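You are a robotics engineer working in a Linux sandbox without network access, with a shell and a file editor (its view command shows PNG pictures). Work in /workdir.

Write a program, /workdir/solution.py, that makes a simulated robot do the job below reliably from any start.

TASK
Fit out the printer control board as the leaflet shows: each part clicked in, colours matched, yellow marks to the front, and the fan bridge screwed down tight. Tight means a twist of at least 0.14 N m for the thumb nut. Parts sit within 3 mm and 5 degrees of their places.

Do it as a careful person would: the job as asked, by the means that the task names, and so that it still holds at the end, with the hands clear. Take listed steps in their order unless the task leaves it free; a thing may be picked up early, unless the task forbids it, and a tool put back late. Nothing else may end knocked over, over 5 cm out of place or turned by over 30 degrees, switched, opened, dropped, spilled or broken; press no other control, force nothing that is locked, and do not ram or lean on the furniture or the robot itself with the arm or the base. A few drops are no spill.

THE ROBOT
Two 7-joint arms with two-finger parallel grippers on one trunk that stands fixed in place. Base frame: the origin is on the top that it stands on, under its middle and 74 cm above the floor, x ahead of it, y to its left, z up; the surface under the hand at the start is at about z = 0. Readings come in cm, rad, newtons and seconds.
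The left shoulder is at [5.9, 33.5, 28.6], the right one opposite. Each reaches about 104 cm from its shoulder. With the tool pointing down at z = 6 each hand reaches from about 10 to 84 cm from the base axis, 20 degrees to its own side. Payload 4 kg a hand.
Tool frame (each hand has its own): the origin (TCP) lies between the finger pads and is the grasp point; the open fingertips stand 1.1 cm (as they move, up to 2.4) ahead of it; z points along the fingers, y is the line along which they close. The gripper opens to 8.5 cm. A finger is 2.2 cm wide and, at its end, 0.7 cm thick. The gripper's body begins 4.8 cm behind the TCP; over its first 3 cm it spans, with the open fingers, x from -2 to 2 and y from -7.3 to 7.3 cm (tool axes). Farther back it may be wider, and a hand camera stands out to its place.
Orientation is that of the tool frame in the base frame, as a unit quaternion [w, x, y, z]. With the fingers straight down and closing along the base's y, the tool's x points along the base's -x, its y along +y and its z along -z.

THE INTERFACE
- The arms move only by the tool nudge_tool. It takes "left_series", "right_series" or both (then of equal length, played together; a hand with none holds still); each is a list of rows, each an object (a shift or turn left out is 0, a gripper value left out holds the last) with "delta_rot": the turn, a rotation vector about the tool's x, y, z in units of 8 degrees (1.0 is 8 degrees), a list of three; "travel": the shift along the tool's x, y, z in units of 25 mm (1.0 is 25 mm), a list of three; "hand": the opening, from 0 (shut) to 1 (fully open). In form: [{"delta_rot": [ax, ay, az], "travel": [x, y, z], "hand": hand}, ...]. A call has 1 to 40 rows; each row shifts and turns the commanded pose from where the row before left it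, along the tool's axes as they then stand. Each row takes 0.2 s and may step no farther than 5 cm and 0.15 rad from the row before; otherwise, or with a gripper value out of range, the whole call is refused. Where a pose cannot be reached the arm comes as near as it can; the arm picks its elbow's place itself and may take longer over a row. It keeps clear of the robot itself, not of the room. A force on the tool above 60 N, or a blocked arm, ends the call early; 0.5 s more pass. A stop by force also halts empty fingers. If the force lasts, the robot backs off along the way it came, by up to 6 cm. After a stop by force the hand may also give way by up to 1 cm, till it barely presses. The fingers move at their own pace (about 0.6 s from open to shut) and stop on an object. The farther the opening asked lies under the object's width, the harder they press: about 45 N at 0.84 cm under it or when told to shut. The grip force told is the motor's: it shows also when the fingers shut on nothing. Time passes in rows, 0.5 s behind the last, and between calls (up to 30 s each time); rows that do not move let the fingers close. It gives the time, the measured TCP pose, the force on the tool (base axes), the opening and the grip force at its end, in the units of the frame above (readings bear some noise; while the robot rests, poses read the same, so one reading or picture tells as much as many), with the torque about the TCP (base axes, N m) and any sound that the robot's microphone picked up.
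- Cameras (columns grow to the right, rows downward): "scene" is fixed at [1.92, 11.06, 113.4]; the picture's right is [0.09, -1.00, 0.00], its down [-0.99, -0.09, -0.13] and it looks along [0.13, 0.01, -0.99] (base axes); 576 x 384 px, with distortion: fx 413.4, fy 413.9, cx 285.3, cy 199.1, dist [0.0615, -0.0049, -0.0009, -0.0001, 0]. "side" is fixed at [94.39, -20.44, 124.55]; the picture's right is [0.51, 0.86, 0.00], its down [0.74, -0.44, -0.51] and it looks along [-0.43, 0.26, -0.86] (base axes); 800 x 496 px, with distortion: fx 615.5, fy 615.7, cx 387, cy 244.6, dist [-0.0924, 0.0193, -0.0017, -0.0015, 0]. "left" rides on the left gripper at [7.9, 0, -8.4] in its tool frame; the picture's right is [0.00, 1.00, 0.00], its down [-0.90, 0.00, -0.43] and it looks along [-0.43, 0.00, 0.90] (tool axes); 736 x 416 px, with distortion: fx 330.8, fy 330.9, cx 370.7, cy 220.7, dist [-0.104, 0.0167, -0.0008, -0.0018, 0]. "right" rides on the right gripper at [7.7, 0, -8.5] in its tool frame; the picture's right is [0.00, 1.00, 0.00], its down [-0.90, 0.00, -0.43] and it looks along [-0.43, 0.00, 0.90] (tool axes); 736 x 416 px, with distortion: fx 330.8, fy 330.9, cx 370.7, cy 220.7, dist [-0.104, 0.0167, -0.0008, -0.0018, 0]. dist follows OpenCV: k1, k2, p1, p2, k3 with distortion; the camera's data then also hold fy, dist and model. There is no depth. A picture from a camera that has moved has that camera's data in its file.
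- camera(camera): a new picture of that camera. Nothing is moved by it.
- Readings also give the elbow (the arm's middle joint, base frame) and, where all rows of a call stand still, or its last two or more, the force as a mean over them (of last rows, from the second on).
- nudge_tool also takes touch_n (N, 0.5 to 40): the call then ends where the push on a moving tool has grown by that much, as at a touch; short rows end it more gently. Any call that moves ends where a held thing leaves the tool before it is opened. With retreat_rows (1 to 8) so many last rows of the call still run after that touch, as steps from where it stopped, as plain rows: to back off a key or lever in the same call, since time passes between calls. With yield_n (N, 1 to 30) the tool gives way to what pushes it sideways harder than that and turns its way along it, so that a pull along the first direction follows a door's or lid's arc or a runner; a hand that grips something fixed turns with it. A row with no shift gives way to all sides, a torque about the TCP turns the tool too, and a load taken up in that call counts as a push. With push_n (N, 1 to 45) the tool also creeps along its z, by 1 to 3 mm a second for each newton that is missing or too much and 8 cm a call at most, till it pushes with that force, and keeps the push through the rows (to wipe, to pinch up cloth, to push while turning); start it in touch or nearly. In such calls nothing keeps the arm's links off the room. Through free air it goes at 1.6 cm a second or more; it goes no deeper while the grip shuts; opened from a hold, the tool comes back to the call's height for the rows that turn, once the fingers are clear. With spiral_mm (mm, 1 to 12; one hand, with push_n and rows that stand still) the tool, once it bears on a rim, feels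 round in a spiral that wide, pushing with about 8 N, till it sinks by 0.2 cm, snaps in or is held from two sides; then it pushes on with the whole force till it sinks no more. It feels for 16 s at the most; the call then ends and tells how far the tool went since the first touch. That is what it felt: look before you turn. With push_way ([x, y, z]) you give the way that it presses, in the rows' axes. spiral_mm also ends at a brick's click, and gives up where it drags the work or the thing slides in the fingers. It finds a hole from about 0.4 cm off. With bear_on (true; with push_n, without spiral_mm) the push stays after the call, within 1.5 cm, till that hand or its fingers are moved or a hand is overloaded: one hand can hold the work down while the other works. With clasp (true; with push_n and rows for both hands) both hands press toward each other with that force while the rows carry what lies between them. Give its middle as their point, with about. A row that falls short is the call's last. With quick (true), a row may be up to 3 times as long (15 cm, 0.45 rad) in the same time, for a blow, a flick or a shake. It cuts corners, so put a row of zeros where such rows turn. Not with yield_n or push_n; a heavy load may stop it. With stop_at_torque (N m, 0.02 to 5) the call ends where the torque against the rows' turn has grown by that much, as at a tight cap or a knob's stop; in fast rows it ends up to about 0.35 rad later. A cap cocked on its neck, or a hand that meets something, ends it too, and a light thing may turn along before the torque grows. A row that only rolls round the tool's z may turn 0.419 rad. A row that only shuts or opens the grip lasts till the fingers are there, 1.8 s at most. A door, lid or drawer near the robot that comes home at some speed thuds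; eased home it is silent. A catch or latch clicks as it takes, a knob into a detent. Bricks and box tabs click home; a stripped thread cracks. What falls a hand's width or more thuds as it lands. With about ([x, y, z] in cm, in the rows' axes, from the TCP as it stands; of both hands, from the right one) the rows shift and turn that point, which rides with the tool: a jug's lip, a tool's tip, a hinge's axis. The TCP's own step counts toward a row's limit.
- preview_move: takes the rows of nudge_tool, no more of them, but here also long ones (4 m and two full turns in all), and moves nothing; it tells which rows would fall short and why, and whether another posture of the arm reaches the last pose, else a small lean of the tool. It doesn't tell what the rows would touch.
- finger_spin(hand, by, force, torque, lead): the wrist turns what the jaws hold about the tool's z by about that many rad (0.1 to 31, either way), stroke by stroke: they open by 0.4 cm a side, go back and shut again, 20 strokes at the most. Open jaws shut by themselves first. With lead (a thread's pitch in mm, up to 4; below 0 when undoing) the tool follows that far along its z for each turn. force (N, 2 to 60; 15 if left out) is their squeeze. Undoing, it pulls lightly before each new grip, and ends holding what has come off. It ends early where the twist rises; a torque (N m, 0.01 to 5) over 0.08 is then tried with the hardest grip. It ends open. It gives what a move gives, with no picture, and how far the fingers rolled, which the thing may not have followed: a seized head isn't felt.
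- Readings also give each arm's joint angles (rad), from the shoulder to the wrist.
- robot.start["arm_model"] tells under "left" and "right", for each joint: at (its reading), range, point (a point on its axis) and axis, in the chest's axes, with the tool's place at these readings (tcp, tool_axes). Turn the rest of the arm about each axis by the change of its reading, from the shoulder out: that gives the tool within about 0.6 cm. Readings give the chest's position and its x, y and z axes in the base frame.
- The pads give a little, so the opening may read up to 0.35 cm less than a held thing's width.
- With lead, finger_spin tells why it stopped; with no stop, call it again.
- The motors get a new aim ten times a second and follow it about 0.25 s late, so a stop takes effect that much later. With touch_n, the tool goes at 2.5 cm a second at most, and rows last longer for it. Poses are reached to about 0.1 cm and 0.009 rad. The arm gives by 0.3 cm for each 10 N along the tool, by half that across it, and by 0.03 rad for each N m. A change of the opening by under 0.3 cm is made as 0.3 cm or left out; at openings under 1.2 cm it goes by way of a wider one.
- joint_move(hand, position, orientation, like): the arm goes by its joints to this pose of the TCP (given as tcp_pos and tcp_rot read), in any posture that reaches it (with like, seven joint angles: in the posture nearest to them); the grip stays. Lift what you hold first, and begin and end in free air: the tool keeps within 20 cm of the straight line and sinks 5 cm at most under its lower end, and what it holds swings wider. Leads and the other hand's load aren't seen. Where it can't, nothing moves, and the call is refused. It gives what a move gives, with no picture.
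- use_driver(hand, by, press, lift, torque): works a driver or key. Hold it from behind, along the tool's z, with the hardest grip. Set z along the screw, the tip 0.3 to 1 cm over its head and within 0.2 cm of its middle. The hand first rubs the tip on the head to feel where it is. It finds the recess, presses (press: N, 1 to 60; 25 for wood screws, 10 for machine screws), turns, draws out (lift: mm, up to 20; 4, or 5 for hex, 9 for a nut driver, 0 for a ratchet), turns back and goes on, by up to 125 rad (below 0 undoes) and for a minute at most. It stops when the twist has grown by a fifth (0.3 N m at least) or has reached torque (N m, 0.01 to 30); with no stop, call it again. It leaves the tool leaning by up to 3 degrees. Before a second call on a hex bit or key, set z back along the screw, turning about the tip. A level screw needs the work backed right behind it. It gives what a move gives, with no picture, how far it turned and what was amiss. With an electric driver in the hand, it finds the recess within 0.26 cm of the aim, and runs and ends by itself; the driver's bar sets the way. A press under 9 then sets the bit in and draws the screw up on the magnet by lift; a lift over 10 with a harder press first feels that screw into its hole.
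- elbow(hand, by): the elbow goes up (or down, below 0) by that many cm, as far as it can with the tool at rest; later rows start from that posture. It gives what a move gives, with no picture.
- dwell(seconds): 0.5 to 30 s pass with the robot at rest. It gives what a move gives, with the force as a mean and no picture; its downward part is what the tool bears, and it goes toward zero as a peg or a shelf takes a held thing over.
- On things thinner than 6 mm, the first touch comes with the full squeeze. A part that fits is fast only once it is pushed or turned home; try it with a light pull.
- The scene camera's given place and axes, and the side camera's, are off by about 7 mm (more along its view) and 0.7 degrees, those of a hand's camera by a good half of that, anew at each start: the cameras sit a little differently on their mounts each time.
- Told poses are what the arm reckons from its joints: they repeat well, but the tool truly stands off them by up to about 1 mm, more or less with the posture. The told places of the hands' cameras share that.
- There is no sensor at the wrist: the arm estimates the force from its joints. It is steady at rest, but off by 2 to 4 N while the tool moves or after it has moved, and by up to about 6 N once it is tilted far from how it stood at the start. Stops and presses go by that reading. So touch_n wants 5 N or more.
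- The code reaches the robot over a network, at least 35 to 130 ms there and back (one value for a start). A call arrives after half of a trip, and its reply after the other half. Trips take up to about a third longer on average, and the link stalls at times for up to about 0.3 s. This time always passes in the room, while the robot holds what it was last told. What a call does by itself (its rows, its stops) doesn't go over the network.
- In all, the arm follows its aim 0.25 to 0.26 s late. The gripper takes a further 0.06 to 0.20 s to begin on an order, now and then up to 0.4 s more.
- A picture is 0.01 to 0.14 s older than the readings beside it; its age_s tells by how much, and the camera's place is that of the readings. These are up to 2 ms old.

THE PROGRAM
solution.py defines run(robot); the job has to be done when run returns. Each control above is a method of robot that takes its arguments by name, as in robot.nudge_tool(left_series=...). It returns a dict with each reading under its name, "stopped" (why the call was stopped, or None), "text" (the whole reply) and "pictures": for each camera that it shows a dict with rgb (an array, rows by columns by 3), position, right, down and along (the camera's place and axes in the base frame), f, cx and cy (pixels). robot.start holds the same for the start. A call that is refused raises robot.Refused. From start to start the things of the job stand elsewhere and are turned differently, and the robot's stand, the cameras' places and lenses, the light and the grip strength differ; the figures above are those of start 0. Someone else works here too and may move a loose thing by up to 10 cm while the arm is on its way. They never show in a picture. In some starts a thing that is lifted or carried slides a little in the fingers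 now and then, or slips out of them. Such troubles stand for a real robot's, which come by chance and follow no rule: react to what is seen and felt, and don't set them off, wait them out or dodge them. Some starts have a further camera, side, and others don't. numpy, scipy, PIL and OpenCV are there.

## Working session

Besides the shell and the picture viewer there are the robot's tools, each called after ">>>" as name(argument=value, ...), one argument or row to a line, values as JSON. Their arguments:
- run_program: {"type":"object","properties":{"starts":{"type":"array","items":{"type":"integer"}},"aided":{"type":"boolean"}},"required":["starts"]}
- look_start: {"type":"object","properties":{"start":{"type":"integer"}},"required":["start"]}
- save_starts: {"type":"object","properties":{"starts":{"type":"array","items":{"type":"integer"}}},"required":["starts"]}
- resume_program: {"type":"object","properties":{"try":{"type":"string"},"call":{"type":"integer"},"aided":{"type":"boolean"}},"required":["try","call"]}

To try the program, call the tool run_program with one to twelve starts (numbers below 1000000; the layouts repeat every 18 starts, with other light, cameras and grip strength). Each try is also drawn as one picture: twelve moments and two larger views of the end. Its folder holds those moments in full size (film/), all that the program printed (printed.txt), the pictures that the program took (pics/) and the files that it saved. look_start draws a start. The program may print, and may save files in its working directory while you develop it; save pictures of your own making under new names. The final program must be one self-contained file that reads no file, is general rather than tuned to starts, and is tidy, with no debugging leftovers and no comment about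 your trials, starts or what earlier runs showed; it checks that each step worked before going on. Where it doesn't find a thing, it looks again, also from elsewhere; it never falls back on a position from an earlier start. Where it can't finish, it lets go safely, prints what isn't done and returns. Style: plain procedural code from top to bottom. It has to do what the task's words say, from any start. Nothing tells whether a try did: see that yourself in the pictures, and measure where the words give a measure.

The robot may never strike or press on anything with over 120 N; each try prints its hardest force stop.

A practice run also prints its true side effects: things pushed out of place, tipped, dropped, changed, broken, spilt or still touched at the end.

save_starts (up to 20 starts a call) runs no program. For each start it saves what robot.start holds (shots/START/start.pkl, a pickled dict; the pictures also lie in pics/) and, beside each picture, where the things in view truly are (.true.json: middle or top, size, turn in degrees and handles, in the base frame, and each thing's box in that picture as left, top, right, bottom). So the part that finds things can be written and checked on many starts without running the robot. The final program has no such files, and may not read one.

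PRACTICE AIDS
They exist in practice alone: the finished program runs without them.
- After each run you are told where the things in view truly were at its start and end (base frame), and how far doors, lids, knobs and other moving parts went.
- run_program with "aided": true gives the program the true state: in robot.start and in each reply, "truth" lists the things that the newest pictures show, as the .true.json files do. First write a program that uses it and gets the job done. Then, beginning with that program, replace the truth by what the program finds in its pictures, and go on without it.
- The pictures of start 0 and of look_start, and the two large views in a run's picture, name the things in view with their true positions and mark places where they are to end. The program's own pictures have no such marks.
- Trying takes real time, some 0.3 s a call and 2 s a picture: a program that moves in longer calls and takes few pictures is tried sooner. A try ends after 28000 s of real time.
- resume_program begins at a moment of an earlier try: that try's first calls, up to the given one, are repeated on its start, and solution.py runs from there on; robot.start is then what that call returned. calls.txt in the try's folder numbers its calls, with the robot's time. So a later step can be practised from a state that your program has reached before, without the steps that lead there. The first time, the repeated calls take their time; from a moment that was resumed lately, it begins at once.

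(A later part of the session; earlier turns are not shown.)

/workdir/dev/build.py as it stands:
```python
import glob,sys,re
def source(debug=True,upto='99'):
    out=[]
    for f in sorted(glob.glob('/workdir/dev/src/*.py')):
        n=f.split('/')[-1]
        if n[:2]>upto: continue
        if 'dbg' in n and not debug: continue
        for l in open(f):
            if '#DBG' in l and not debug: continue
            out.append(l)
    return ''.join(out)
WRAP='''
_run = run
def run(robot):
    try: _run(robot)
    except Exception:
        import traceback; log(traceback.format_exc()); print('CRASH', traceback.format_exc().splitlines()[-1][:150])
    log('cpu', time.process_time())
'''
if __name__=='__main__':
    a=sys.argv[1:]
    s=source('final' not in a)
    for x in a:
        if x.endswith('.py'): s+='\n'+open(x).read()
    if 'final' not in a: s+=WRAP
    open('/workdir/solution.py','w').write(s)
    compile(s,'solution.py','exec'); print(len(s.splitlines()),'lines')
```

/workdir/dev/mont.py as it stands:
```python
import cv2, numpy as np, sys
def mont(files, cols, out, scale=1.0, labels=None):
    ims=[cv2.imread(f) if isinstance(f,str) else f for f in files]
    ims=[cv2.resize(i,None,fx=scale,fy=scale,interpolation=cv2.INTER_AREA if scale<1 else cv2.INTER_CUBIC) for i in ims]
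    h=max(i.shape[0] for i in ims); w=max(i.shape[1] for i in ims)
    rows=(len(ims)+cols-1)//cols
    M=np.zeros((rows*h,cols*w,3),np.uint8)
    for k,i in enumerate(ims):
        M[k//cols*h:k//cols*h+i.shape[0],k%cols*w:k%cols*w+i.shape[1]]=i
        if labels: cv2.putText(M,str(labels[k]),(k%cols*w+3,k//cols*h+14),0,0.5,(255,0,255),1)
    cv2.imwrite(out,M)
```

```bash
cd /workdir/dev; cat src/60_grips.py
```

```text
# ---------------------------------------------------------------- planning grips

PAD_HALF = 1.1
BETWEEN_HANDS = 0.25
HOVER = 1.2  # how far a part is held above its socket or stud while the hand looks
WATCHING = shift(y=5, z=-5)  # from where a hand first looks at a part that it is to take over


def profile(thing, axis):
    """The thing seen along an axis: the cells of its outline, where it begins and ends in each, and a cell's area."""
    step = 0.06 + np.linalg.norm(np.subtract(*bounds(thing))) / 250
    plane = turn_onto(Z, axis)[:, :2].T
    ends = corners_of(thing) @ plane.T
    lines = [np.arange(low + step / 3, high, step) for low, high in zip(ends.min(0), ends.max(0))]
    cells = np.stack(np.meshgrid(*lines), -1).reshape(-1, 2) @ plane
    near, far = (side * (cast(thing, cells - 30 * side * axis, np.tile(side * axis, (len(cells), 1)))[0] - 30)
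                 for side in (1, -1))
    inside = np.isfinite(near)
    return cells[inside], near[inside], far[inside], step ** 2


def sample_grips(thing, axis, ways):
    """Grips that close along an axis of the thing and come in one of the ways.

    For each: the tool's pose in the thing's frame, the width, the size of the patch of contact, how far it is
    off the pads' middle, and how far the fingertips reach past its beginning."""
    cells, near, far, area = profile(thing, axis)
    grips = []
    for way in ways:
        across = np.cross(axis, way)
        u, v = cells @ across, cells @ way
        depths = np.arange(v.min() + 0.25, min(v.max() + 0.5, v.min() + 3), 0.06)
        for side in middle_of(thing) @ across + np.arange(-12, 13) * max(0.14, np.ptp(u) / 64):
            swept = (np.abs(u - side) < PAD_HALF + 0.18) & (v < depths[:, None] + 0.12)
            low, high = np.where(swept, near, 99).min(1), np.where(swept, far, -99).max(1)
            touch = (np.abs(u - side) < PAD_HALF - 0.08) & (v < depths[:, None] - 0.05) & \
                (near < low[:, None] + 0.07) & (far > high[:, None] - 0.07)
            count = touch.sum(1)
            keep = (count * area > 0.06) & (high - low > 0.3) & (high - low < FULL_GAP - 1.5)
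            width = (high - low)[keep]
            at = side * across + np.outer(depths[keep] - finger_tip(width), way) + np.outer((high + low)[keep] / 2, axis)
            grips.append((pose(np.stack([across, axis, way], 1), at), width, np.sqrt(count[keep] * area),
                          (touch[keep] @ u) / count[keep] - side, depths[keep] - np.where(touch[keep], v, 99).min(1)))
    return [np.concatenate(column) for column in zip(*grips)]


def join_grips(samples):
    """Samples as one record, each grip with the hand either way round."""
    tools, width, hold, off, bite = (np.concatenate(column) for column in zip(*samples))
    return Record(tools=np.r_[tools, half_turned(tools)], width=np.tile(width, 2), hold=np.tile(hold, 2),
                  off=np.abs(np.tile(off, 2)), bite=np.tile(bite, 2))


def select(grips, which):
    return Record(**{name: column[which] for name, column in vars(grips).items()})


def jaw_axes(thing):
    return yaws(4, np.pi)[:, :, 0] if is_ring(thing) else np.array([X, Y])


def hand_clearance(tools, gaps, things, table=True):
    """The room that the hand has in each pose, with its own opening."""
    clear, gaps = np.zeros(len(tools)), np.round(gaps, 1)
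    for gap in np.unique(gaps):
        balls = hand_balls(gap)
        clear[gaps == gap] = room_clearance(things, carry(tools[gaps == gap], balls[:, :3]), balls[:, 3], table, 0.4)
    return clear


def tip_corners(tools, widths):
    """The corners of the fingertips in each pose."""
    signs = np.array(list(itertools.product((-1, 1), (-1, 1), (0, 0.7))))
    x, y = np.tile(signs[:, 0] * PAD_HALF, (len(tools), 1)), signs[:, 1] * (widths[:, None] / 2 + signs[:, 2])
    return carry(tools, np.stack([x, y, finger_tip(widths)[:, None] + 0 * x], -1))


def upright(tool):
    """The nearest orientation in which a tool points straight down."""
    return turn_onto(tool[:3, 2], -Z) @ tool[:3, :3]


def is_nut(part):
    return "nut" in part.name


def on_studs(part):
    return any(word in part.name for word in ("spacer", "bridge", "nut"))


def entry_height(part):
    """How far above its seat a part is when it first meets its socket or stud."""
    return STUD_TOP - part.place[2, 3] if on_studs(part) else -bounds(part.thing)[0][2]


def seats(cell, part):
    """The poses in which the part counts as fitted."""
    return cell.board @ part.place @ part.turns


def most_lean(part):
    """How far the hand may lean while it fits a part."""
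    return (5 if is_nut(part) else 20) * DEG


def fitting_room(cell, part, tools, widths):
    """For each grip and seat, the room that the hand has when it lets go there; -9 if it leans too far."""
    goals = seats(cell, part)[None] @ tools[:, None]
    steep = goals[..., 2, 2] < -np.cos(most_lean(part))
    room, things = np.full(steep.shape, -9.0), obstacles(cell, part)
    widths = np.broadcast_to(widths[:, None], steep.shape)[steep]
    room[steep] = np.minimum(*(hand_clearance(goals[steep], widths + more, things) for more in (0, 0.9)))
    return room


def seat_postures(cell, hand, part, tools, widths, least):
    """The ways in which a hand can fit a part with some grips: the grip's index, the seat, the posture, the room."""
    room = fitting_room(cell, part, tools, widths)
    grip, seat = np.nonzero(room > least)
    goals = seats(cell, part)[seat] @ tools[grip]
    pressing = np.array([pose(upright(goal), goal[:3, 3]) for goal in goals]).reshape(-1, 4, 4)
    runs = np.stack([shift(z=entry_height(part) + HOVER) @ goals, goals, pressing], 1)
    index, joints = reaches(hand, runs, obstacles(cell, part), HAND_BALLS, 0.5)
    return Record(grip=grip[index], seat=seats(cell, part)[seat[index]], joints=joints, room=room[grip, seat][index])


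def top_grips(thing, axes):
    """Firm grips from straight above (or below, where that is the same) on the middle of a thing's upper end."""
    grips = join_grips([sample_grips(thing, axis, [-Z, Z] if is_reversible(thing) else [-Z]) for axis in axes])
    grips.value = 3 * np.minimum(grips.hold, 0.9) + 2 * np.minimum(grips.bite, 0.35) + \
        np.minimum(grips.bite, 0.9) - grips.off
    return select(grips, (grips.off < 0.15) & (grips.hold > 0.3) & (grips.bite < 1.5))


def fitting_grips(cell, hand, part, grips):
    """Of some grips, the best one in each direction with which a hand can fit the part."""
    room = fitting_room(cell, part, grips.tools, grips.width).max(1, initial=-9)
    grips.value = grips.value + 2 * np.minimum(room, 0.3)
    grips = select(grips, room > 0.12)
    grips = select(grips, best_of_each(np.c_[directions(grips), grips.bite > 0.55], grips.value))
    grips = select(grips, np.unique(seat_postures(cell, hand, part, grips.tools, grips.width, 0.12).grip))
    return select(grips, best_of_each(directions(grips), grips.value)[:3])


def can_fit(cell, hand, part):
    """Whether a hand gets to a part's place with the part taken from above."""
    grips = top_grips(part.thing, [X] if is_ring(part.thing) else [X, Y])
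    return len(fitting_grips(cell, hand, part, select(grips, grips.bite < 0.75)).value) > 0


def free_top(thing, tools, widths):
    """How much of the thing's upper end each grip leaves for the other hand."""
    low, high = bounds(thing)
    heights, ways = tip_corners(tools, widths)[..., 2], tools[:, 2, 2]
    free = np.where(ways > -0.12, high[2] - heights.max(1) + 2 * np.minimum(ways, 0), 0)
    if is_reversible(thing):
        free = np.maximum(free, np.where(ways < 0.12, heights.min(1) - low[2] - 2 * np.maximum(ways, 0), 0))
    return free


def best_of_each(groups, values, count=1):
    """The indices of the highest values in each group, the highest first."""
    if not len(values):
        return np.zeros(0, int)
    group = np.unique(groups, axis=0, return_inverse=True)[1].ravel()
    order = np.lexsort((-values, group))
    chosen = order[np.arange(len(order)) - np.searchsorted(group[order], group[order]) < count]
    return chosen[np.argsort(-values[chosen])]


def directions(grips):
    return (grips.tools[:, :3, 1:3].reshape(-1, 6) * 20).round()


def grips_from_above(thing, frame):
    """Grips on a thing where it lies that close about level and come from above, straight or leaning."""
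    down, samples = -frame[2, :3], []
    for axis in np.r_[jaw_axes(thing), [Z]]:
        if abs(axis @ down) < 0.75:
            steep, side = unit(down - (axis @ down) * axis), np.cross(Z, axis)
            square = [way for way in (Z, -Z, side, -side) if way @ steep > 0.5 and abs(way @ axis) < 0.01]
            leans = np.array([0, 13, -13, 27, -27, 42, -42, 55, -55]) * DEG
            samples.append(sample_grips(thing, axis, square + list(turn(np.outer(leans, axis)) @ steep)))
    return join_grips(samples)


def picking_grips(cell, part):
    """Collision-free grips on a part where it lies, with the opening to come in with and a value each.

    Further values tell what a grip is good for: to fit the part directly, to pass it on, to stand it upright."""
    thing, frame = part.thing, part.frame
    grips = grips_from_above(thing, frame)
    apart = [(distance_to(t, carry(inverse(f), centre_of(part)[None]))[0], t, f) for t, f in obstacles(cell, part)]
    things, close = ([(t, f) for distance, t, f in apart if distance < limit] for limit in (22, 4))
    tips = room_clearance(close, tip_corners(frame @ grips.tools, grips.width), np.zeros(8))
    lean = np.arccos(np.clip(-(frame @ grips.tools)[:, 2, 2], -1, 1))
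    free = free_top(thing, grips.tools, grips.width) - BETWEEN_HANDS
    steep = np.abs(grips.tools[:, 2, 2]) if is_reversible(thing) else -grips.tools[:, 2, 2]
    grips.value = 2.5 * np.minimum(grips.hold, 0.55) + 0.7 * np.minimum(grips.hold, 1.1) - 0.9 * lean ** 2 - \
        0.1 * grips.off + 1.5 * np.minimum(tips, 0.12) + 3 * np.minimum(grips.bite - 0.35, 0) + \
        0.5 * np.minimum(grips.bite, 0.85) - 0.2 * np.maximum(np.abs(grips.tools[:, 0, 3]) - 1.7, 0)
    grips.direct = (5 - 4 * np.sqrt(1 - np.minimum(steep, 1)) - 0.6 * grips.off) * \
        (steep > np.cos(most_lean(part))) * (on_studs(part) | (grips.bite > 0.36))
    grips.passing = (free > 0.4) * (1 + 1.6 * np.minimum(free, 0.85) - 0.6 * np.maximum(lean - 0.5, 0) +
                                    0.3 * (grips.tools[:, 2, 0] < 0))
    grips.standing = 0.8 * (steep > np.cos(55 * DEG)) * (resting_ways(thing)[:, 2].min() < -0.99)
    grips = select(grips, (tips > 0.05) & (lean < 62 * DEG))
    if not is_ring(thing):
        fits = grips.direct > 0
        corners = tip_corners(part.place @ grips.tools[fits], grips.width[fits])
        grips.direct[fits] *= room_clearance([(BOARD, pose())], corners, np.zeros(8), False) > 0.14
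    bins, kept = np.c_[directions(grips), (grips.tools[:, :3, 3] / 0.28).round()], []
    for bonus in (1, grips.direct, grips.passing):
        values = (grips.value + bonus + 9) * (bonus > 0)
        spread = best_of_each(bins, values)
        spread = spread[values[spread] > 0]
        kept.append(spread[best_of_each(directions(grips)[spread], values[spread], 8)])
    grips = select(grips, np.unique(np.concatenate(kept)))
    tools = frame @ grips.tools
    wide, narrow = (np.minimum.reduce([hand_clearance(tools @ shift(z=-back), grips.width + more, things, False)
                                       for back in (0, 1.2, 2.5)]) for more in (1.1, 0.5))
    grips.opening = grips.width + np.where(wide > 0.12, 1.1, 0.5)
    room = np.minimum(np.where(wide > 0.12, wide, narrow), hand_clearance(tools, grips.width, things, False))
    balls = hand_balls(FULL_GAP)
    off_trunk = room_clearance([cell.furniture["trunk"]], carry(tools, balls[:, :3]), balls[:, 3], False, 3.0)
    grips.value += 0.8 * np.minimum(room, 0.4) - 0.4 * (wide <= 0.12) + 0.5 * off_trunk
    return select(grips, (room > 0.04) & (hand_clearance(tools, grips.opening, []) > 0.04))


def plan_pick(cell, part, favourite):
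    """The best ways to pick a part up, as (hand, posture before the grip, tool in the part's frame, width, opening)."""
    grips, choices = picking_grips(cell, part), []
    for tool in part.failed_grips:
        grips.value -= 2.0 * (angle_between(grips.tools[:, :3, :3], tool[:3, :3]) < 0.3)
    fits = np.flatnonzero(grips.direct > 0)
    fits = fits[fitting_room(cell, part, grips.tools[fits], grips.width[fits]).max(1, initial=-9) > 0.1]
    fits = fits[best_of_each(directions(grips)[fits], (grips.value + grips.direct)[fits])][:24]
    for hand in cell.hands:
        direct = np.zeros(len(grips.value), bool)
        direct[fits[seat_postures(cell, hand, part, grips.tools[fits], grips.width[fits], 0.1).grip]] = True
        use = np.maximum.reduce([grips.direct * direct, grips.passing * can_fit(cell, other_of(cell, hand), part),
                                 grips.standing])
        values = grips.value + use - 2 * part.set_downs * (use <= 0)
        best = best_of_each(directions(grips), values)
        tools = part.frame @ grips.tools[best]
        index, joints = reaches(hand, np.stack([tools @ shift(z=-3), tools], 1), obstacles(cell, part), HAND_BALLS, 0.3)
        index = best[index]
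        values = values[index] - 0.06 * effort(cell, hand, joints) - 0.3 * (hand is not favourite)
        values += 0.04 * min(hand.side * part.frame[1, 3] + 10, 0) + cell.random.uniform(0, 0.2 * cell.setbacks)
        choices += [(values[k], hand, joints[k], grips.tools[index[k]], grips.width[index[k]], grips.opening[index[k]])
                    for k in best_of_each(index, values)[:4]]
    choices.sort(key=lambda choice: -choice[0])
    if choices: k = [np.allclose(t, choices[0][3]) for t in grips.tools].index(True); cell.plan = (choices[0][1].name, select(grips, k)); log("   pick plan", choices[0][1].name, "value", choices[0][0], "hold", grips.hold[k], "bite", grips.bite[k], "direct", grips.direct[k], "pass", grips.passing[k], "w", grips.width[k], grips.opening[k], "lean", np.arccos(min(1, -(part.frame @ grips.tools[k])[2, 2])) / DEG, "jaw", grips.tools[k][:3, 1], "way", grips.tools[k][:3, 2], len(choices))  #DBG
    return [choice[1:] for choice in choices]


def shoving_runs(part, way, length, on_top):
    """Tool poses above the start, at the start, midway and at the end of a shove, for many ways to hold the hand.

    The shut fingertips either push the part from behind or, less surely, bear on its top and drag it."""
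    hull = carry(part.frame, hull_points(part.thing))
    rots = leaning(np.arange(12) * np.pi / 6, np.array([0, 25, -25, 45, -45]) * DEG)
    tips = tip_corners(pose(rots), np.zeros(len(rots)))
    if on_top:
        lowest = tips[..., 2] < tips[..., 2].min(1, keepdims=True) + 0.01
        above = centre_of(part) + 9 * Z
        top = above - cast(part.thing, carry(inverse(part.frame), above), -part.frame[2:3, :3])[0].clip(0, 9) * Z
        starts = top + 0.2 * Z - (tips * lowest[..., None]).sum(1) / lowest.sum(1, keepdims=True)
    else:
        behind = ((hull - centre_of(part)) @ way).min() - np.ptp(tips @ way, axis=1) / 2 - 0.5
        starts = centre_of(part) - tips.mean(1) + np.outer(behind, way)
        starts[:, 2] = hull[:, 2].min() + 0.18 - tips[..., 2].min(1)
    return pose(rots[:, None], starts[:, None] + [3 * Z, 0 * Z, length / 2 * way, length * way])


def shoving_goals(cell, part):
    """The best few shifts over the table for which a part's way is free, as (value, way, length)."""
    things, hull = obstacles(cell, part), carry(part.frame, hull_points(part.thing)) + 0.2 * Z
    grips = grips_from_above(part.thing, part.frame)
    tips = tip_corners(part.frame @ grips.tools, grips.width)[..., 2].min(1)
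    grips = select(grips, (tips > 0.05) & ((part.frame @ grips.tools)[:, 2, 2] < -0.85))
    grips = select(grips, best_of_each(directions(grips), np.minimum(grips.hold, 0.6) - 0.1 * grips.bite - 0.1 * grips.off))
    level = unit(part.frame[:3, np.abs(part.frame[2, :2]).argmin()] * [1, 1, 0])
    needed, goals = min(room_clearance(things, hull[None], np.zeros(len(hull)))[0] - 0.1, 0.1), []
    for way, length in itertools.product(yaws(16) @ level, (1.2, 3, 6, 10, 20)):
        goal, steps = centre_of(part) + length * way, pose(at=np.outer(np.linspace(0, length, 11)[1:], way))
        if room_clearance(things, carry(steps, hull), np.zeros(len(hull))).min() > needed and \
                within_table(cell.table, goal) > min(6, within_table(cell.table, centre_of(part))):
            low, high = room_clearance(things, goal + np.array([[0.5 * Z], [10 * Z]]), np.zeros(1), False, 12.0)
            free = hand_clearance(steps[-1] @ part.frame @ grips.tools, grips.width + 0.5, things, False) > 0.1
            goals.append((min(low, 4) + 0.6 * high - 0.15 * length + min(free.sum(), 3), way, length))
    return sorted(goals, key=lambda goal: -goal[0])[:30]


def plan_shove(cell, part):
    """The best ways to move a part toward the open, as (hand, posture, tool poses, whether on its top)."""
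    things, balls = obstacles(cell, part), hand_balls(0.0)
    tips, options, choices = balls[balls[:, 2] > 0], [], []
    for (value, way, length), on_top in itertools.product(shoving_goals(cell, part), (False, True)):
        runs, steps = shoving_runs(part, way, length, on_top), pose(at=np.outer(np.arange(1, length), way))
        room = np.min([room_clearance(things + [(part.thing, part.frame)] * (k < 2), carry(runs[:, k], balls[:, :3]),
                                      balls[:, 3], False, 1.0) for k in range(4)] +
                      [room_clearance(things, carry(step @ runs[:, 1], tips[:, :3]), tips[:, 3], False, 1.0)
                       for step in steps], 0)
        values = value + 2 * room - 1.5 * runs[:, 0, 2, 2] - 4 * on_top
        options += [(values[k], runs[k], on_top) for k in np.flatnonzero(room > 0.1)]
    if not options:
        return []
    values, runs, on_top = map(np.array, zip(*sorted(options, key=lambda option: -option[0])[:150]))
    for hand in cell.hands:
        index, joints = reaches(hand, runs, things, HAND_BALLS, 0.5)
        worths = values[index] - 0.06 * effort(cell, hand, joints) + cell.random.uniform(0, 0.2 * cell.setbacks, len(index))
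        choices += [(worths[k], hand, joints[k], runs[index[k]], on_top[index[k]]) for k in best_of_each(index, worths)[:4]]
    log("   shove plan", len(runs), [(round(float(c[0]), 1), c[1].name, (c[3][3] - c[3][1])[:2, 3].round(1).tolist(), bool(c[4])) for c in choices[::4]])  #DBG
    return [choice[1:] for choice in sorted(choices, key=lambda choice: -choice[0])]


def taking_grips(cell, giver):
    """The best few grips in which the other hand can take a held part and fit it."""
    part, given = giver.held, inverse(giver.held.in_hand)
    grips = top_grips(part.thing, [unit(given[:3, 1] * [1, 1, 0] + 1e-6 * X)] if is_ring(part.thing) else [X, Y])
    fingers = [(finger_shape(giver.gap), given)]
    apart = np.minimum(*(hand_clearance(grips.tools, grips.width + more, fingers, False) for more in (0, 1.2)))
    grips.value += 2 * apart + 0.6 * (grips.tools[:, :3, 0] @ given[:3, 2] < -0.5)
    return fitting_grips(cell, other_of(cell, giver), part, select(grips, apart > BETWEEN_HANDS - 0.03))


def plan_hand_over(cell, giver):
    """The best ways for the other hand to take a part by its top.

    Each is the part's pose, the taker's tool in the part's frame, the width, and the two postures."""
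    taker, given = other_of(cell, giver), inverse(giver.held.in_hand)
    holding = hand_balls(giver.gap, load_of(giver))
    grips, things, choices = taking_grips(cell, giver), obstacles(cell), []
    spots = open_spots(cell, 0.0, 6)
    options = itertools.product(zip(grips.tools, grips.width, grips.value), (7, 12, 19, 27))
    for (tool, width, value), height in sorted(options, key=lambda option: option[1] > 15):
        balls = hand_balls(width + 1.2)
        bodies = carry(tool, balls[:, :3])[None], balls[:, 3], carry(given, HAND_BALLS[:, :3])[None], HAND_BALLS[:, 3]
        if len(choices) > 4 or ball_clearance(*bodies)[0] < 0.5:
            continue
        between = unit(given[:3, 2] + tool[:3, 2] - 0.05 * given[:3, 0])
        hinge = unit(np.cross(between, tool[:3, 2]))
        rots = (yaws(12)[:, None] @ turn_onto(between, -Z) @ turn(np.outer([0, 0.3, -0.3], hinge))).reshape(-1, 3, 3)
        rots = rots[taker.side * (rots @ (given[:3, 2] - tool[:3, 2]))[:, 1] > 0.2]
        frames = pose(rots, spots[:, None] + height * Z - rots @ given[:3, 3]).reshape(-1, 4, 4)
        first, giving = reaches(giver, frames[:, None] @ given @ np.array([pose(), shift(z=-4)]), things, holding, 2)
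        usable = np.unique(first)
        runs = frames[usable, None] @ tool @ np.array([WATCHING, pose()])
        second, taking = reaches(taker, runs, things, balls, 2)
        pairs = np.argwhere(first[:, None] == usable[second])
        costs = effort(cell, giver, giving)[pairs[:, 0]] + effort(cell, taker, taking)[pairs[:, 1]]
        costs += 1.5 * (first[pairs[:, 0]] // max(len(rots), 1)) / len(spots)
        for k in np.argsort(costs)[:25]:
            a, b = pairs[k]
            arms = arm_balls(giver, giving[a], HAND_BALLS[:2]) + arm_balls(taker, taking[b], HAND_BALLS[:2])
            if ball_clearance(*arms)[0] > 4:
                choices.append((0.15 * costs[k] - value, frames[first[a]], tool, width, giving[a], taking[b]))
    choices.sort(key=lambda choice: choice[0])
    log("   hand-over plan", "bite", grips.bite, "w", grips.width, grips.value, len(choices), *([choices[0][1][:3, 3], "tip z", carry(choices[0][2], finger_tip(choices[0][3]) * Z), "jaw", choices[0][2][:3, 1]] if choices else []))  #DBG
    return [choice[1:] for choice in choices[:5]]


def open_spots(cell, height, count):
    """Places over the table between the arms, well apart, the ones with most room around them first."""
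    spots = GRID[::6, ::6].reshape(-1, 3)
    apart = np.array([np.linalg.norm((spots - hand.points[0])[:, :2], axis=1) for hand in cell.hands])
    spots = spots[(within_table(cell.table, spots) > 10) & (apart.min(0) > 26) & (apart.max(0) < 72) & (spots[:, 0] > 20)]
    room = np.minimum.reduce([distance_to(t, carry(inverse(f), spots)) for t, f in obstacles(cell)])
    tall = np.minimum.reduce([distance_to(t, carry(inverse(f), spots + 18 * Z)) for t, f in obstacles(cell)])
    values = np.minimum(room, 6) + 0.6 * np.minimum(tall, 17) - 0.03 * np.abs(spots[:, 1])
    chosen = []
    for spot in spots[np.argsort(-values)]:
        if len(chosen) < count and all(np.linalg.norm(spot - other) > 11 for other in chosen):
            chosen.append(spot)
    return np.array(chosen) * [1, 1, 0] + height * Z
```

```bash
cd /workdir/dev; cat slips.py; ls /workdir; ls /workdir/runs 2>/dev/null | tail -30; cat lib.py | head -120
```

```text
import glob,re,numpy as np
def vec(l): return np.array([float(x) for x in re.findall(r'-?\d+\.?\d*',re.findall(r'\[([^\]]*)\]',l)[1])])
for d in sorted(glob.glob('/workdir/runs/01[489]_*')+glob.glob('/workdir/runs/026_*')):
    L=[l for l in open(d+'/log.txt').read().splitlines() if 'stops so far' not in l or 'stopped' in l]
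    for i,l in enumerate(L):
        if 'SLIPPED' in l:
            prev=[x for x in L[max(0,i-4):i] if 'reply' not in x][-1]
            rep=[x for x in L[i-1:i] if 'reply' in x]
            row=re.search(r'row (\d+)',rep[0]).group(1) if rep and 'row' in rep[0] else '-'
            s=[x for x in L[i:i+3] if ' search ' in x]
            if not s: continue
            p=vec(s[0]); name=s[0].split('search ')[1].split('[')[0]
            found=None
            for x in L[i+1:]:
                if '====' in x or 'GAVE' in x: break
                if 'looked' in x: found=x
                if '  grip ' in x: break
            else: pass
            q=vec(found) if found and '  grip ' in x else None
            print(d[-12:],name[:14].ljust(14),prev[12:].split()[0].ljust(10),'row',row,'thud' if rep and 'thud' in rep[0] else '    ',p[:2].round(0), 'LOST' if q is None else '%5.1f z %.1f'%(np.linalg.norm((q-p)[:2]),q[2]))
dev
pics
runs
shots
solution.py
start0
viz
019_start119
019_start120
019_start121
019_start122
019_start123
019_start124
019_start125
019_start127
019_start128
019_start129
019_start130
019_start132
020_start122
021_start122
022_start122
023_start122
024_start36
025_start36
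026_start140
026_start141
026_start142
026_start143
026_start144
026_start145
026_start146
026_start147
026_start148
026_start149
026_start150
026_start151
import sys,pickle,time,json,glob,os
sys.path.insert(0,'/workdir/dev')
from build import source
open('/tmp/_src.py','w').write(source())
exec(compile(source(),'/tmp/_src.py','exec'))
from mont import mont
np.set_printoptions(precision=3,suppress=True,linewidth=170)
def Rq(q): return Rotation.from_quat([q[1],q[2],q[3],q[0]]).as_matrix()
def bgr(im): return np.ascontiguousarray((im if im.dtype==np.uint8 else (np.clip(im,0,1)*255).astype(np.uint8))[:,:,::-1])
def overlay(view,thing,frame,size=None,out=400,step=0.06,color=(255,0,255),gamma=.8):
    cam=camera_pose(view); eye=cam[:3,3]
    s,pl,_=edge_points(thing,carry(inverse(frame),eye),step)
    P=carry(frame,thing.middle[s]+thing.half[s]*pl)
    vis=paint_along(thing,frame,eye,unit(P-eye),view.hiders)[0]>np.linalg.norm(P-eye,axis=1)-.03
    px,d=project(view,P); ok=in_picture(view,px,d,-20); px,vis=(px[ok],vis[ok]) if ok.any() else (px,vis)
    c=(px.min(0)+px.max(0))/2; w=size or (px.max(0)-px.min(0)).max()*1.35+10
    k=out/w; M=np.array([[-k,0,out/2+k*c[0]],[0,-k,out/2+k*c[1]]])
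    im=cv2.warpAffine(bgr((view.image/255.)**gamma),M,(out,out),flags=cv2.INTER_CUBIC)
    for u in px[vis]@M[:,:2].T+M[:,2]:
        if 0<=u[0]<out-1 and 0<=u[1]<out-1: im[int(round(u[1])),int(round(u[0]))]=color
    return im
def load_dump(path):
    out=[]
    with open(path if path.endswith('.pkl') else path+'/dump.pkl','rb') as f:
        while True:
            try: out.append(pickle.load(f))
            except EOFError: break
    return out
def unpack(d,mounts=None):
    v=Record(**d)
    if not hasattr(v,'gain'):
        v.gain=table_gain(v.image,table_gain(v.image,np.ones(3)/255,.2),.09)
    v.hiders=[(Record(**t),f) for t,f in v.hiders]
    if mounts is not None: v.mount=mounts[v.hand]
    return v
def rundir(s,n='008'): return '/workdir/runs/%s_start%d'%(n,s)
def crop(v,p,size,out=260):
    px,d=project(v,np.array([p],float)); c=px[0]; k=out/(330.8/d[0]*size); M=np.array([[-k,0,out/2+k*c[0]],[0,-k,out/2+k*c[1]]])
    return cv2.warpAffine(bgr(v.image),M,(out,out),flags=cv2.INTER_CUBIC)
def log(*a): print(' '.join(np.array2string(x, precision=3, suppress_small=True, max_line_width=200) if isinstance(x, np.ndarray) else ('%.2f' % x if isinstance(x, (float, np.floating)) else str(x)) for x in a))
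def dump(*a): pass
def load_views(s,n='008',mounts=None):
    hands=[Record(name=h,mount=np.zeros(6) if mounts is None else mounts[k].copy()) for k,h in enumerate(('left','right'))]
    V=[unpack(d,{h.name:h.mount for h in hands}) for nm,c,d in load_dump(rundir(s,n)) if nm=='view']
    if not hasattr(V[0],'tool'):
        for h in hands:
            d=np.array([inverse(v.read)@v.told for v in V if v.hand==h.name]); h.camera=pose(Rotation.from_matrix(d[:,:3,:3]).mean().as_matrix(),np.median(d[:,:3,3],0))
            for v in V:
                if v.hand==h.name: v.tool=v.told@inverse(h.camera); v.hiders=[(finger_shape(v.gap),v.tool)]
    return hands,V
def yaw_of(F): return np.arctan2(F[1,0],F[0,0])/DEG
def kind_shape(n):
    w=n.split()
    if 'driver' in n: return driver_shape(w[0])
    if 'relay' in n: return relay_shape()
    if 'processor' in n: return processor_shape()
    if 'fuse' in n: return fuse_shape(w[0])
    if 'terminal' in n: return terminal_shape(w[0],2.03 if w[0]=='green' else 1.51)
    if 'spacer' in n: return spacer_shape()
    if 'nut' in n: return nut_shape()
    if 'fan' in n: return bridge_shape()
def tilt_of(F): return np.arccos(np.clip(F[2,2],-1,1))/DEG

def ortho(v,F,x,y,z,res=.04):
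    g=np.stack(np.meshgrid(np.arange(*x,res),np.arange(y[1],y[0],-res),[z]),-1)[:,:,0]
    return bgr(sample(v.image,project(v,carry(F,g))[0]).astype(np.uint8))

def load_run(s,n,name='studied'):
    cell=load_cell(None,rundir(s,n)+'/%s.pkl'%name)
    V=[unpack(d,{h.name:h.mount for h in cell.hands}) for nm,c,d in load_dump(rundir(s,n)) if nm=='view']
    return cell,V
def show_map(M,on): return np.stack([np.clip(128+60*layer(M,'pale'),0,255),np.clip(80+60*layer(M,'vague'),0,255),on*90],-1).astype(np.uint8)[::-1,::-1].transpose(1,0,2).copy()
def get_fits(n,s):
    F=[Record(**o) for o in pickle.load(open('/tmp/fits/%s_%d.pkl'%(n,s),'rb'))]
    parts={p.name:p for p in make_parts()}
    for f in F: f.views=[unpack(v) for v in f.views]; f.thing=parts[f.name].thing
    return F
def near_t(F,t): return min(F,key=lambda f:abs(f.t-t))
def load_study(s,n):
    cell=load_cell(None,rundir(s,n)+'/studied.pkl'); V=[]
    with open(rundir(s,n)+'/dump.pkl','rb') as f:
        while True:
            try: nm,c,d=pickle.load(f)
            except EOFError: break
            if nm=='view':
                if d.get('tag') not in ('survey','board'): break
                V.append(unpack(d,{h.name:h.mount for h in cell.hands}))
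    return cell,V
```

```bash
cd /workdir/dev; cat src/35_scene.py src/32_regions.py src/20_paints.py
```

```text
HALF_TURN = np.arange(0, 180, 4) * DEG


def best_level_fit(thing, frames, views, known, lean=pose()):
    """Refine guesses for a thing that stands level by its edges. Gives the best and how well its edges agree."""
    fits = [(None, 0.0)]
    for frame in frames:
        showing = best_views(views, frame[:3, 3], known, 6)
        frame, matches = fit_edges(thing, frame @ lean, showing, (7, 4, 2, 2), 0.4,
                                   FLAT * [1, 1, 0, 0, 0, 0.1] + 1e-5, np.eye(3), known)
        fits.append((frame @ inverse(lean), edge_agreement(matches, frame, 150)))
    log("      level fits", [(f[0][:2, 3].round().tolist(), round(f[1], 2)) for f in fits[1:]])  #DBG
    return max(fits, key=lambda fit: fit[1])


def find_board(views, evidence_map):
    """The board's pose to about a centimetre, or None."""
    found = [(100, None)]
    for frame in stamp(layer(evidence_map, "board"), BOARD, "board", HALF_TURN, 3):
        frame = shift(z=BOARD_HEIGHT) @ frame
        score = scorer(BOARD, best_views(views, frame[:3, 3], [], 4), frame[:3, 3], 18, [])
        frames, values = climb(score, np.array([frame, half_turned(frame)]), np.zeros(3), FLAT * [1, 1, 0, 0, 0, 0.05], 2)
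        found.append((values[0], frames[0]))
    log("board", [round(f[0]) for f in found])  #DBG
    return max(found, key=lambda f: f[0])[1]


def find_leaflet(views, evidence_map, board):
    """The pose of the leaflet's foot, which stands behind the board and faces it."""
    front = shape([box("vague", 0, 4, 0, 0.5, 42, 8), box("open", 0, 14, 0, 0.5, 48, 12)])
    behind = np.abs(carry(inverse(board), GRID) - 25 * Y).max(2) < 40
    angles = np.arctan2(board[1, 0], board[0, 0]) + np.arange(-12, 13, 1.5) * DEG
    frames = stamp(np.clip(layer(evidence_map, "vague"), -1, 1) * behind, front, "vague", angles, 2)
    return best_level_fit(LEAFLET, [f @ shift(x) for f in frames for x in (-0.8, 0, 0.8)], views, [], LEAFLET_LEAN)


def locate_bridge(thing, views, evidence_map, known):
    """The best fit of the fan bridge, which may lie askew on something, or None."""
    middle, fits = middle_of(thing), []
    for frame in stamp(layer(evidence_map, "teal"), thing, "teal", HALF_TURN, 1):
        views = best_views(views, carry(frame, middle), known, 5)
        closeups = [evidence(view, carry(frame, middle), 13, known) for view in views]
        starts = np.array([frame @ pose(turn(a * X), z * Z) for a in (-0.4, 0, 0.4) for z in (0.2, 1.4, 4)])
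        frames = climb(lambda f: region_score(thing, f, closeups)[0], starts, middle, [0.5] * 3 + [0.1, 0.1, 0.05], 3)[0]
        frames = np.r_[frames, frames[:1] @ pose(turn(np.pi * X), 0.4 * Z)]
        fits += [judge(thing, *fit_edges(thing, f, views, (5, 3, 2, 2), 0.25, known=known), closeups) for f in frames]
    return max(fits, key=lambda fit: fit.value, default=None)


def find_rest(views, evidence_map, bridge, known):
    """The pose of the bridge's wooden rest: under the bridge if that lies level and raised, else near it; or None."""
    frames = [pose(turn(np.arctan2(bridge[1, 0], bridge[0, 0]) * Z), bridge[:3, 3] * [1, 1, 0])]
    under = bridge[2, 2] > 0.998 and abs(bridge[2, 3] - bounds(REST)[1][2]) < 0.25
    if not under:
        near = np.linalg.norm(GRID - bridge[:3, 3], axis=2) < 25
        frames += stamp(layer(evidence_map, "pale") * near, REST, "pale", HALF_TURN, 2)
    frame, agreement = best_level_fit(REST, [f @ shift(x) for f in frames for x in (-1.2, 0, 1.2)], views, known)
    log("rest", under, agreement, frame[:3, 3])  #DBG
    return frame if agreement > 0.15 else frames[0] if under else None


def leftover(thing, frame, views, known):
    """The area close around a fitted part, in its own usual area, that neither it nor the known things explain."""
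    centre, radius = carry(frame, middle_of(thing)), np.linalg.norm(np.subtract(*bounds(thing))) / 2 + 0.9
    areas = [np.clip(evidence(v, centre, radius, known + [(thing, frame)]).gain[:, VAGUE] - 0.5, 0, 1).mean() for v in views]
    return np.median(areas) * 4 * radius ** 2 / surface_of(thing)[2].sum(1).mean()


def worth(thing, fit, views, known):
    """How convincing a fit is as a whole; the real part gets about 2 or more, and it does not float."""
    floats = np.clip(1.5 - room_around(thing, fit.frame, known, True), 0, 1)
    return fit.amount * (0.3 + fit.edges) * max(0.0, 1 - leftover(thing, fit.frame, views, known)) * floats


def find_parts(parts, views, evidence_map, known):
    """Give each of the small parts the best fitting place at which none of the others fits better."""
    found = []
    for thing in {id(p.thing): p.thing for p in parts}.values():
        main = PAINT_NAMES[thing.paint[0]]
        plain = main in ("white", "navy", "black")
        level = np.maximum(layer(evidence_map, main, "black" if plain else main), 0)
        level = cv2.GaussianBlur(level, (0, 0), 1.2) - 1.3 * cv2.GaussianBlur(level, (0, 0), 4)
        for cell in tops_of(level, 1.5, 12 if plain else 8):
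            showing = best_views(views, GRID[cell], known, 3)
            guesses, closeups = search_part(thing, showing, GRID[cell], 0.8, known) if showing else ([], [])
            if guesses and judge(thing, guesses[0], [], closeups).colours > 0.35 and \
                    leftover(thing, guesses[0], showing, known) < 1.2:
                fit = polish(thing, guesses[0], showing, closeups, known)
                doubts = sum(np.linalg.norm(carry(fit.frame, middle_of(thing)) - place) < 1.5
                             for part in parts if part.thing is thing for place in part.ruled_out)
                found.append((worth(thing, fit, showing, known) * 0.6 ** doubts, thing, fit.frame))
    for value, thing, frame in sorted(found, key=lambda f: -f[0]):
        waiting = [p for p in parts if p.thing is thing and p.frame is None]
        taken = any(np.linalg.norm(centre_of(p) - carry(frame, middle_of(thing))) < 1.1
                    for p in parts if p.frame is not None)
        log("   candidate", [p.name for p in parts if p.thing is thing][0], value, carry(frame, middle_of(thing)), "" if waiting and not taken else "spare") if value > 1.5 and not taken else None  #DBG
        if waiting and not taken and value > 1.5:
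            waiting[0].frame = frame


def centre_of(part):
    return carry(part.frame, middle_of(part.thing))


def find_clutter(views, evidence_map, known):
    """Whatever else stands on the table, as columns as high as no view sees the table through them."""
    foreign = layer(evidence_map, "vague") > 0.5
    for thing, frame in known:
        foreign[foreign] = distance_to(thing, carry(inverse(frame), GRID[foreign])) > 1.2
    heights = np.zeros(foreign.shape, np.float32)
    if foreign.any():
        columns = GRID[foreign][:, None] + np.outer(np.arange(0, 28, 1.5), Z)
        solid = np.ones(columns.shape[:2], bool)
        for view in views:
            pixel, depth = project(view, columns)
            odds = paint_odds(sample(view.image, pixel) * view.gain)
            solid &= ~(in_picture(view, pixel, depth, 1) & (odds[..., WOOD] > 2 * odds[..., VAGUE]))
        heights[foreign] = 1.5 * solid.cumprod(1).sum(1)
    heights *= cv2.morphologyEx(np.sign(heights), cv2.MORPH_OPEN, np.ones((3, 3)))
    heights, places = cv2.dilate(heights, np.ones((3, 3)))[1::3, 1::3], GRID[1::3, 1::3]
    count, labels = cv2.connectedComponents((heights > 0).astype(np.uint8))
    return [(shape([box("vague", x, y, 0, height + 0.8, 1.5, 1.5)
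                    for (x, y, _), height in zip(places[labels == k], heights[labels == k])]), pose())
            for k in range(1, count)]


def directions_index(ways):
    """The cell of a 24 x 12 grid on the sphere that each direction falls into."""
    around = (np.arctan2(ways[..., 1], ways[..., 0]) / (2 * np.pi) % 1 * 24).astype(int) % 24
    return around * 12 + (np.arccos(np.clip(ways[..., 2], -1, 1)) / np.pi * 11.999).astype(int)


def surface_of(thing):
    """Points over the thing's surface, their paints, and the area that each shows in each direction."""
    if "surface" in thing.cache:
        return thing.cache["surface"]
    low, high = bounds(thing)
    step = np.sqrt(((high - low) * np.roll(high - low, 1)).sum() / 200)
    points, normals, areas, paints = [], [], [], []
    for paint, middle, half, is_round in zip(thing.paint, thing.middle, thing.half, thing.round):
        for axis in (2,) if is_round else range(3):
            first, second = np.eye(3)[[axis - 1, axis - 2]] * half
            grid = np.array(list(itertools.product(cell_middles(first.max(), step), cell_middles(second.max(), step))))
            area = 4 * first.max() * second.max() / len(grid)
            grid = grid[np.linalg.norm(grid, axis=1) < (1 if is_round else 2)]
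            for normal in np.eye(3)[axis] * [[-1], [1]]:
                points.append(middle + normal * half + grid @ np.array([first, second]))
                normals.append(np.tile(normal, (len(grid), 1)))
                areas.append(np.full(len(grid), area))
        if is_round:
            grid = np.array(list(itertools.product(cell_middles(np.pi * half[0], step), cell_middles(half[2], step))))
            normals.append(np.c_[np.cos(np.pi * grid[:, 0]), np.sin(np.pi * grid[:, 0]), np.zeros(len(grid))])
            points.append(middle + (normals[-1] + grid[:, 1:] * Z) * half)
            areas.append(np.full(len(grid), 4 * np.pi * half[0] * half[2] / len(grid)))
        paints += [paint] * (sum(map(len, points)) - len(paints))
    points, normals, areas, paints = (*map(np.concatenate, (points, normals, areas)), np.array(paints))
    outer = (distance_to(thing, points + 0.002 * normals) > 0) & (paints != VAGUE) & (areas > 0.1 * step ** 2)
    points, normals, areas, paints = points[outer], normals[outer], areas[outer], paints[outer]
    shown = []
    for around, down in itertools.product((np.arange(24) + 0.5) * np.pi / 12, (np.arange(12) + 0.5) * np.pi / 12):
        way = np.array([np.cos(around) * np.sin(down), np.sin(around) * np.sin(down), np.cos(down)])
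        free = cast(thing, points + 0.002 * normals, np.tile(way, (len(points), 1)))[1] < 0
        shown.append(free * areas * np.maximum(normals @ way, 0))
    thing.cache["surface"] = points.astype(np.float32), paints, np.array(shown, np.float32)
    return thing.cache["surface"]


def evidence(view, centre, radius, known):
    """A close-up of the view around a point, telling for each paint how much better than the known
    things it explains each pixel, and how far off those things are."""
    eye = camera_pose(view)[:3, 3]
    distance, way = np.linalg.norm(centre - eye), unit(centre - eye)
    across = unit(np.cross(camera_pose(view)[:3, 1], way))
    axes = np.stack([across, np.cross(way, across), way], 1)
    span = radius / np.sqrt(max(distance ** 2 - radius ** 2, 0.3 * distance ** 2))
    size = int(np.clip(2 * span * view.focal[0], 24, 110))
    line = span * cell_middles(size / 2, 1)
    rays = unit(np.stack([*np.meshgrid(line, line), np.ones((size, size))], -1)) @ axes.T
    pixel, depth = project(view, eye + distance * rays)
    reach, paint, _ = paint_along(TABLE, pose(), eye, rays.reshape(-1, 3), view.hiders + known)
    reach = np.where(in_picture(view, pixel, depth, 1).ravel(), reach * (rays @ way).ravel(), 0)
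    gain = cv2.GaussianBlur(gain_over(view, pixel, paint).reshape(size, size, -1), (0, 0), 0.7).reshape(size * size, -1)
    return Record(camera=inverse(pose(axes, eye)), size=size, focal=size / 2 / span, gain=gain,
                  distance=np.float32(distance), reach=reach.astype(np.float32), weight=min(1.0, 22 / distance) ** 2,
                  share=(reach.reshape(size, size)[size // 3:-size // 3, size // 3:-size // 3] > distance - radius).mean())


def region_score(thing, frames, closeups):
    """For each pose, the evidence over the area that the thing would show, and that area."""
    points, paints, shown = surface_of(thing)
    total, area = np.zeros(len(frames)), np.zeros(len(frames))
    middle = np.mean(bounds(thing), 0)
    for closeup in closeups:
        seen = (closeup.camera @ frames).astype(np.float32)
        x, y, depth = (seen[:, k, :3] @ points.T + seen[:, k, 3:] for k in range(3))
        column, row = (np.clip(v * closeup.focal / np.maximum(depth, 1) + closeup.size / 2, 0, closeup.size - 1)
                       .astype(np.int32) for v in (x, y))
        index = row * closeup.size + column
        weight = shown[directions_index(unit(inverse(seen)[:, :3, 3] - middle))] * (closeup.reach[index] > depth - 0.3)
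        weight *= (closeup.distance / np.maximum(depth, 1)) ** 2
        total += closeup.weight * (weight * closeup.gain[index, paints]).sum(1)
        area += closeup.weight * weight.sum(1)
    return total, area


def climb(score, frames, pivot, spread, keep, rounds=9, tries=14):
    """Improve many poses by ever smaller random shifts and turns (base axes), dropping the weaker ones."""
    random = np.random.default_rng(2)
    values = score(frames)
    counts = np.geomspace(len(frames), min(keep, len(frames)), rounds).round().astype(int)
    for count, scale in zip(counts, np.geomspace(1, 0.15, rounds)):
        best = np.argsort(-values)[:count]
        frames, values = frames[best], values[best]
        steps = random.normal(size=(count, tries * max(1, 12 // count), 6)) * np.array(spread) * scale
        steps[:, ::2, 3:] *= 0.3
        rots = turn(steps[..., 3:]) @ frames[:, None, :3, :3]
        moved = pose(rots, carry(frames, pivot[None]) + steps[..., :3] - rots @ pivot)
        scores = score(moved.reshape(-1, 4, 4)).reshape(count, -1)
        better = scores.max(1) > values
        frames[better], values[better] = moved[np.arange(count), scores.argmax(1)][better], scores.max(1)[better]
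    order = np.argsort(-values)
    return frames[order], values[order]
PAINT_NAMES = list(PAINTS) + ["vague", "open"]
WOOD, BLACK, PALE, PINS, VAGUE, OPEN = map(PAINT_NAMES.index, ("wood", "black", "pale", "pins", "vague", "open"))
PAINT_COLOURS = np.array([tones[2][:3] for tones in PAINTS.values()] + [(128, 128, 128)] * 2) / 255
LEVELS = 56


def hue_and_light(colours):
    red, green, blue = np.moveaxis(np.log(colours + 0.06), -1, 0)
    return np.stack([red - green, blue - green, (red + green + blue) / 3], -1).astype(np.float32)


def paint_table():
    """The likelihood of every colour under each paint."""
    levels = 1.5 * ((np.arange(LEVELS) + 0.5) / LEVELS) ** 2
    colours = hue_and_light(np.stack(np.meshgrid(levels, levels, levels, indexing="ij"), -1)).T.copy()
    table = []
    for tones in np.array(list(PAINTS.values())):
        stops = np.c_[hue_and_light(tones[:, :3] / 255), tones[:, 3:] / 100]
        stops = np.c_[stops, np.full(4, 0.06 + 0.05 * np.ptp(stops[:, 2]))].astype(np.float32)
        total = 0
        for tone in np.concatenate([np.linspace(a, b, 4) for a, b in zip(stops, stops[1:])]):
            near = 1 / (1 + sum(((colours[k] - tone[k]) / tone[3 + k]) ** 2 for k in range(3)) / 5)
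            total = total + (near * near) ** 2 / tone[3:].prod() / 12
        table.append(total.T)
    return np.stack(table + [np.mean(table, 0) + 1] * 2, -1).astype(np.float32)


PAINT_TABLE = paint_table()


def paint_odds(colours):
    index = (np.sqrt(np.clip(colours / 1.5, 0, 0.999)) * LEVELS).astype(int)
    return PAINT_TABLE[index[..., 0], index[..., 1], index[..., 2]]


def finger_tip(gap):
    """How far the fingertips stand ahead of the TCP."""
    return np.sqrt(5.75 ** 2 - (gap / 2 - 0.55) ** 2) - 3.32


def finger_shape(gap):
    tip, face = finger_tip(gap), gap / 2
    solids = [box("vague", 0, 0, -9, -4.8, 5, 9)]
    for side in (-1, 1):
        solids += [box("black", 0, side * (face + 0.06), tip - 3.75, tip, 2.2, 0.12),
                   box("grey", 0, side * (face + 0.41), tip - 3.75, tip, 2.2, 0.58),
                   box("vague", 0, side * (face + 1.0), tip - 4, tip - 0.6, 1.5, 0.6),
                   box("vague", 0, side * (face + 1.7), tip - 8, tip - 3.6, 3.6, 4.2)]
    return shape(solids)
```

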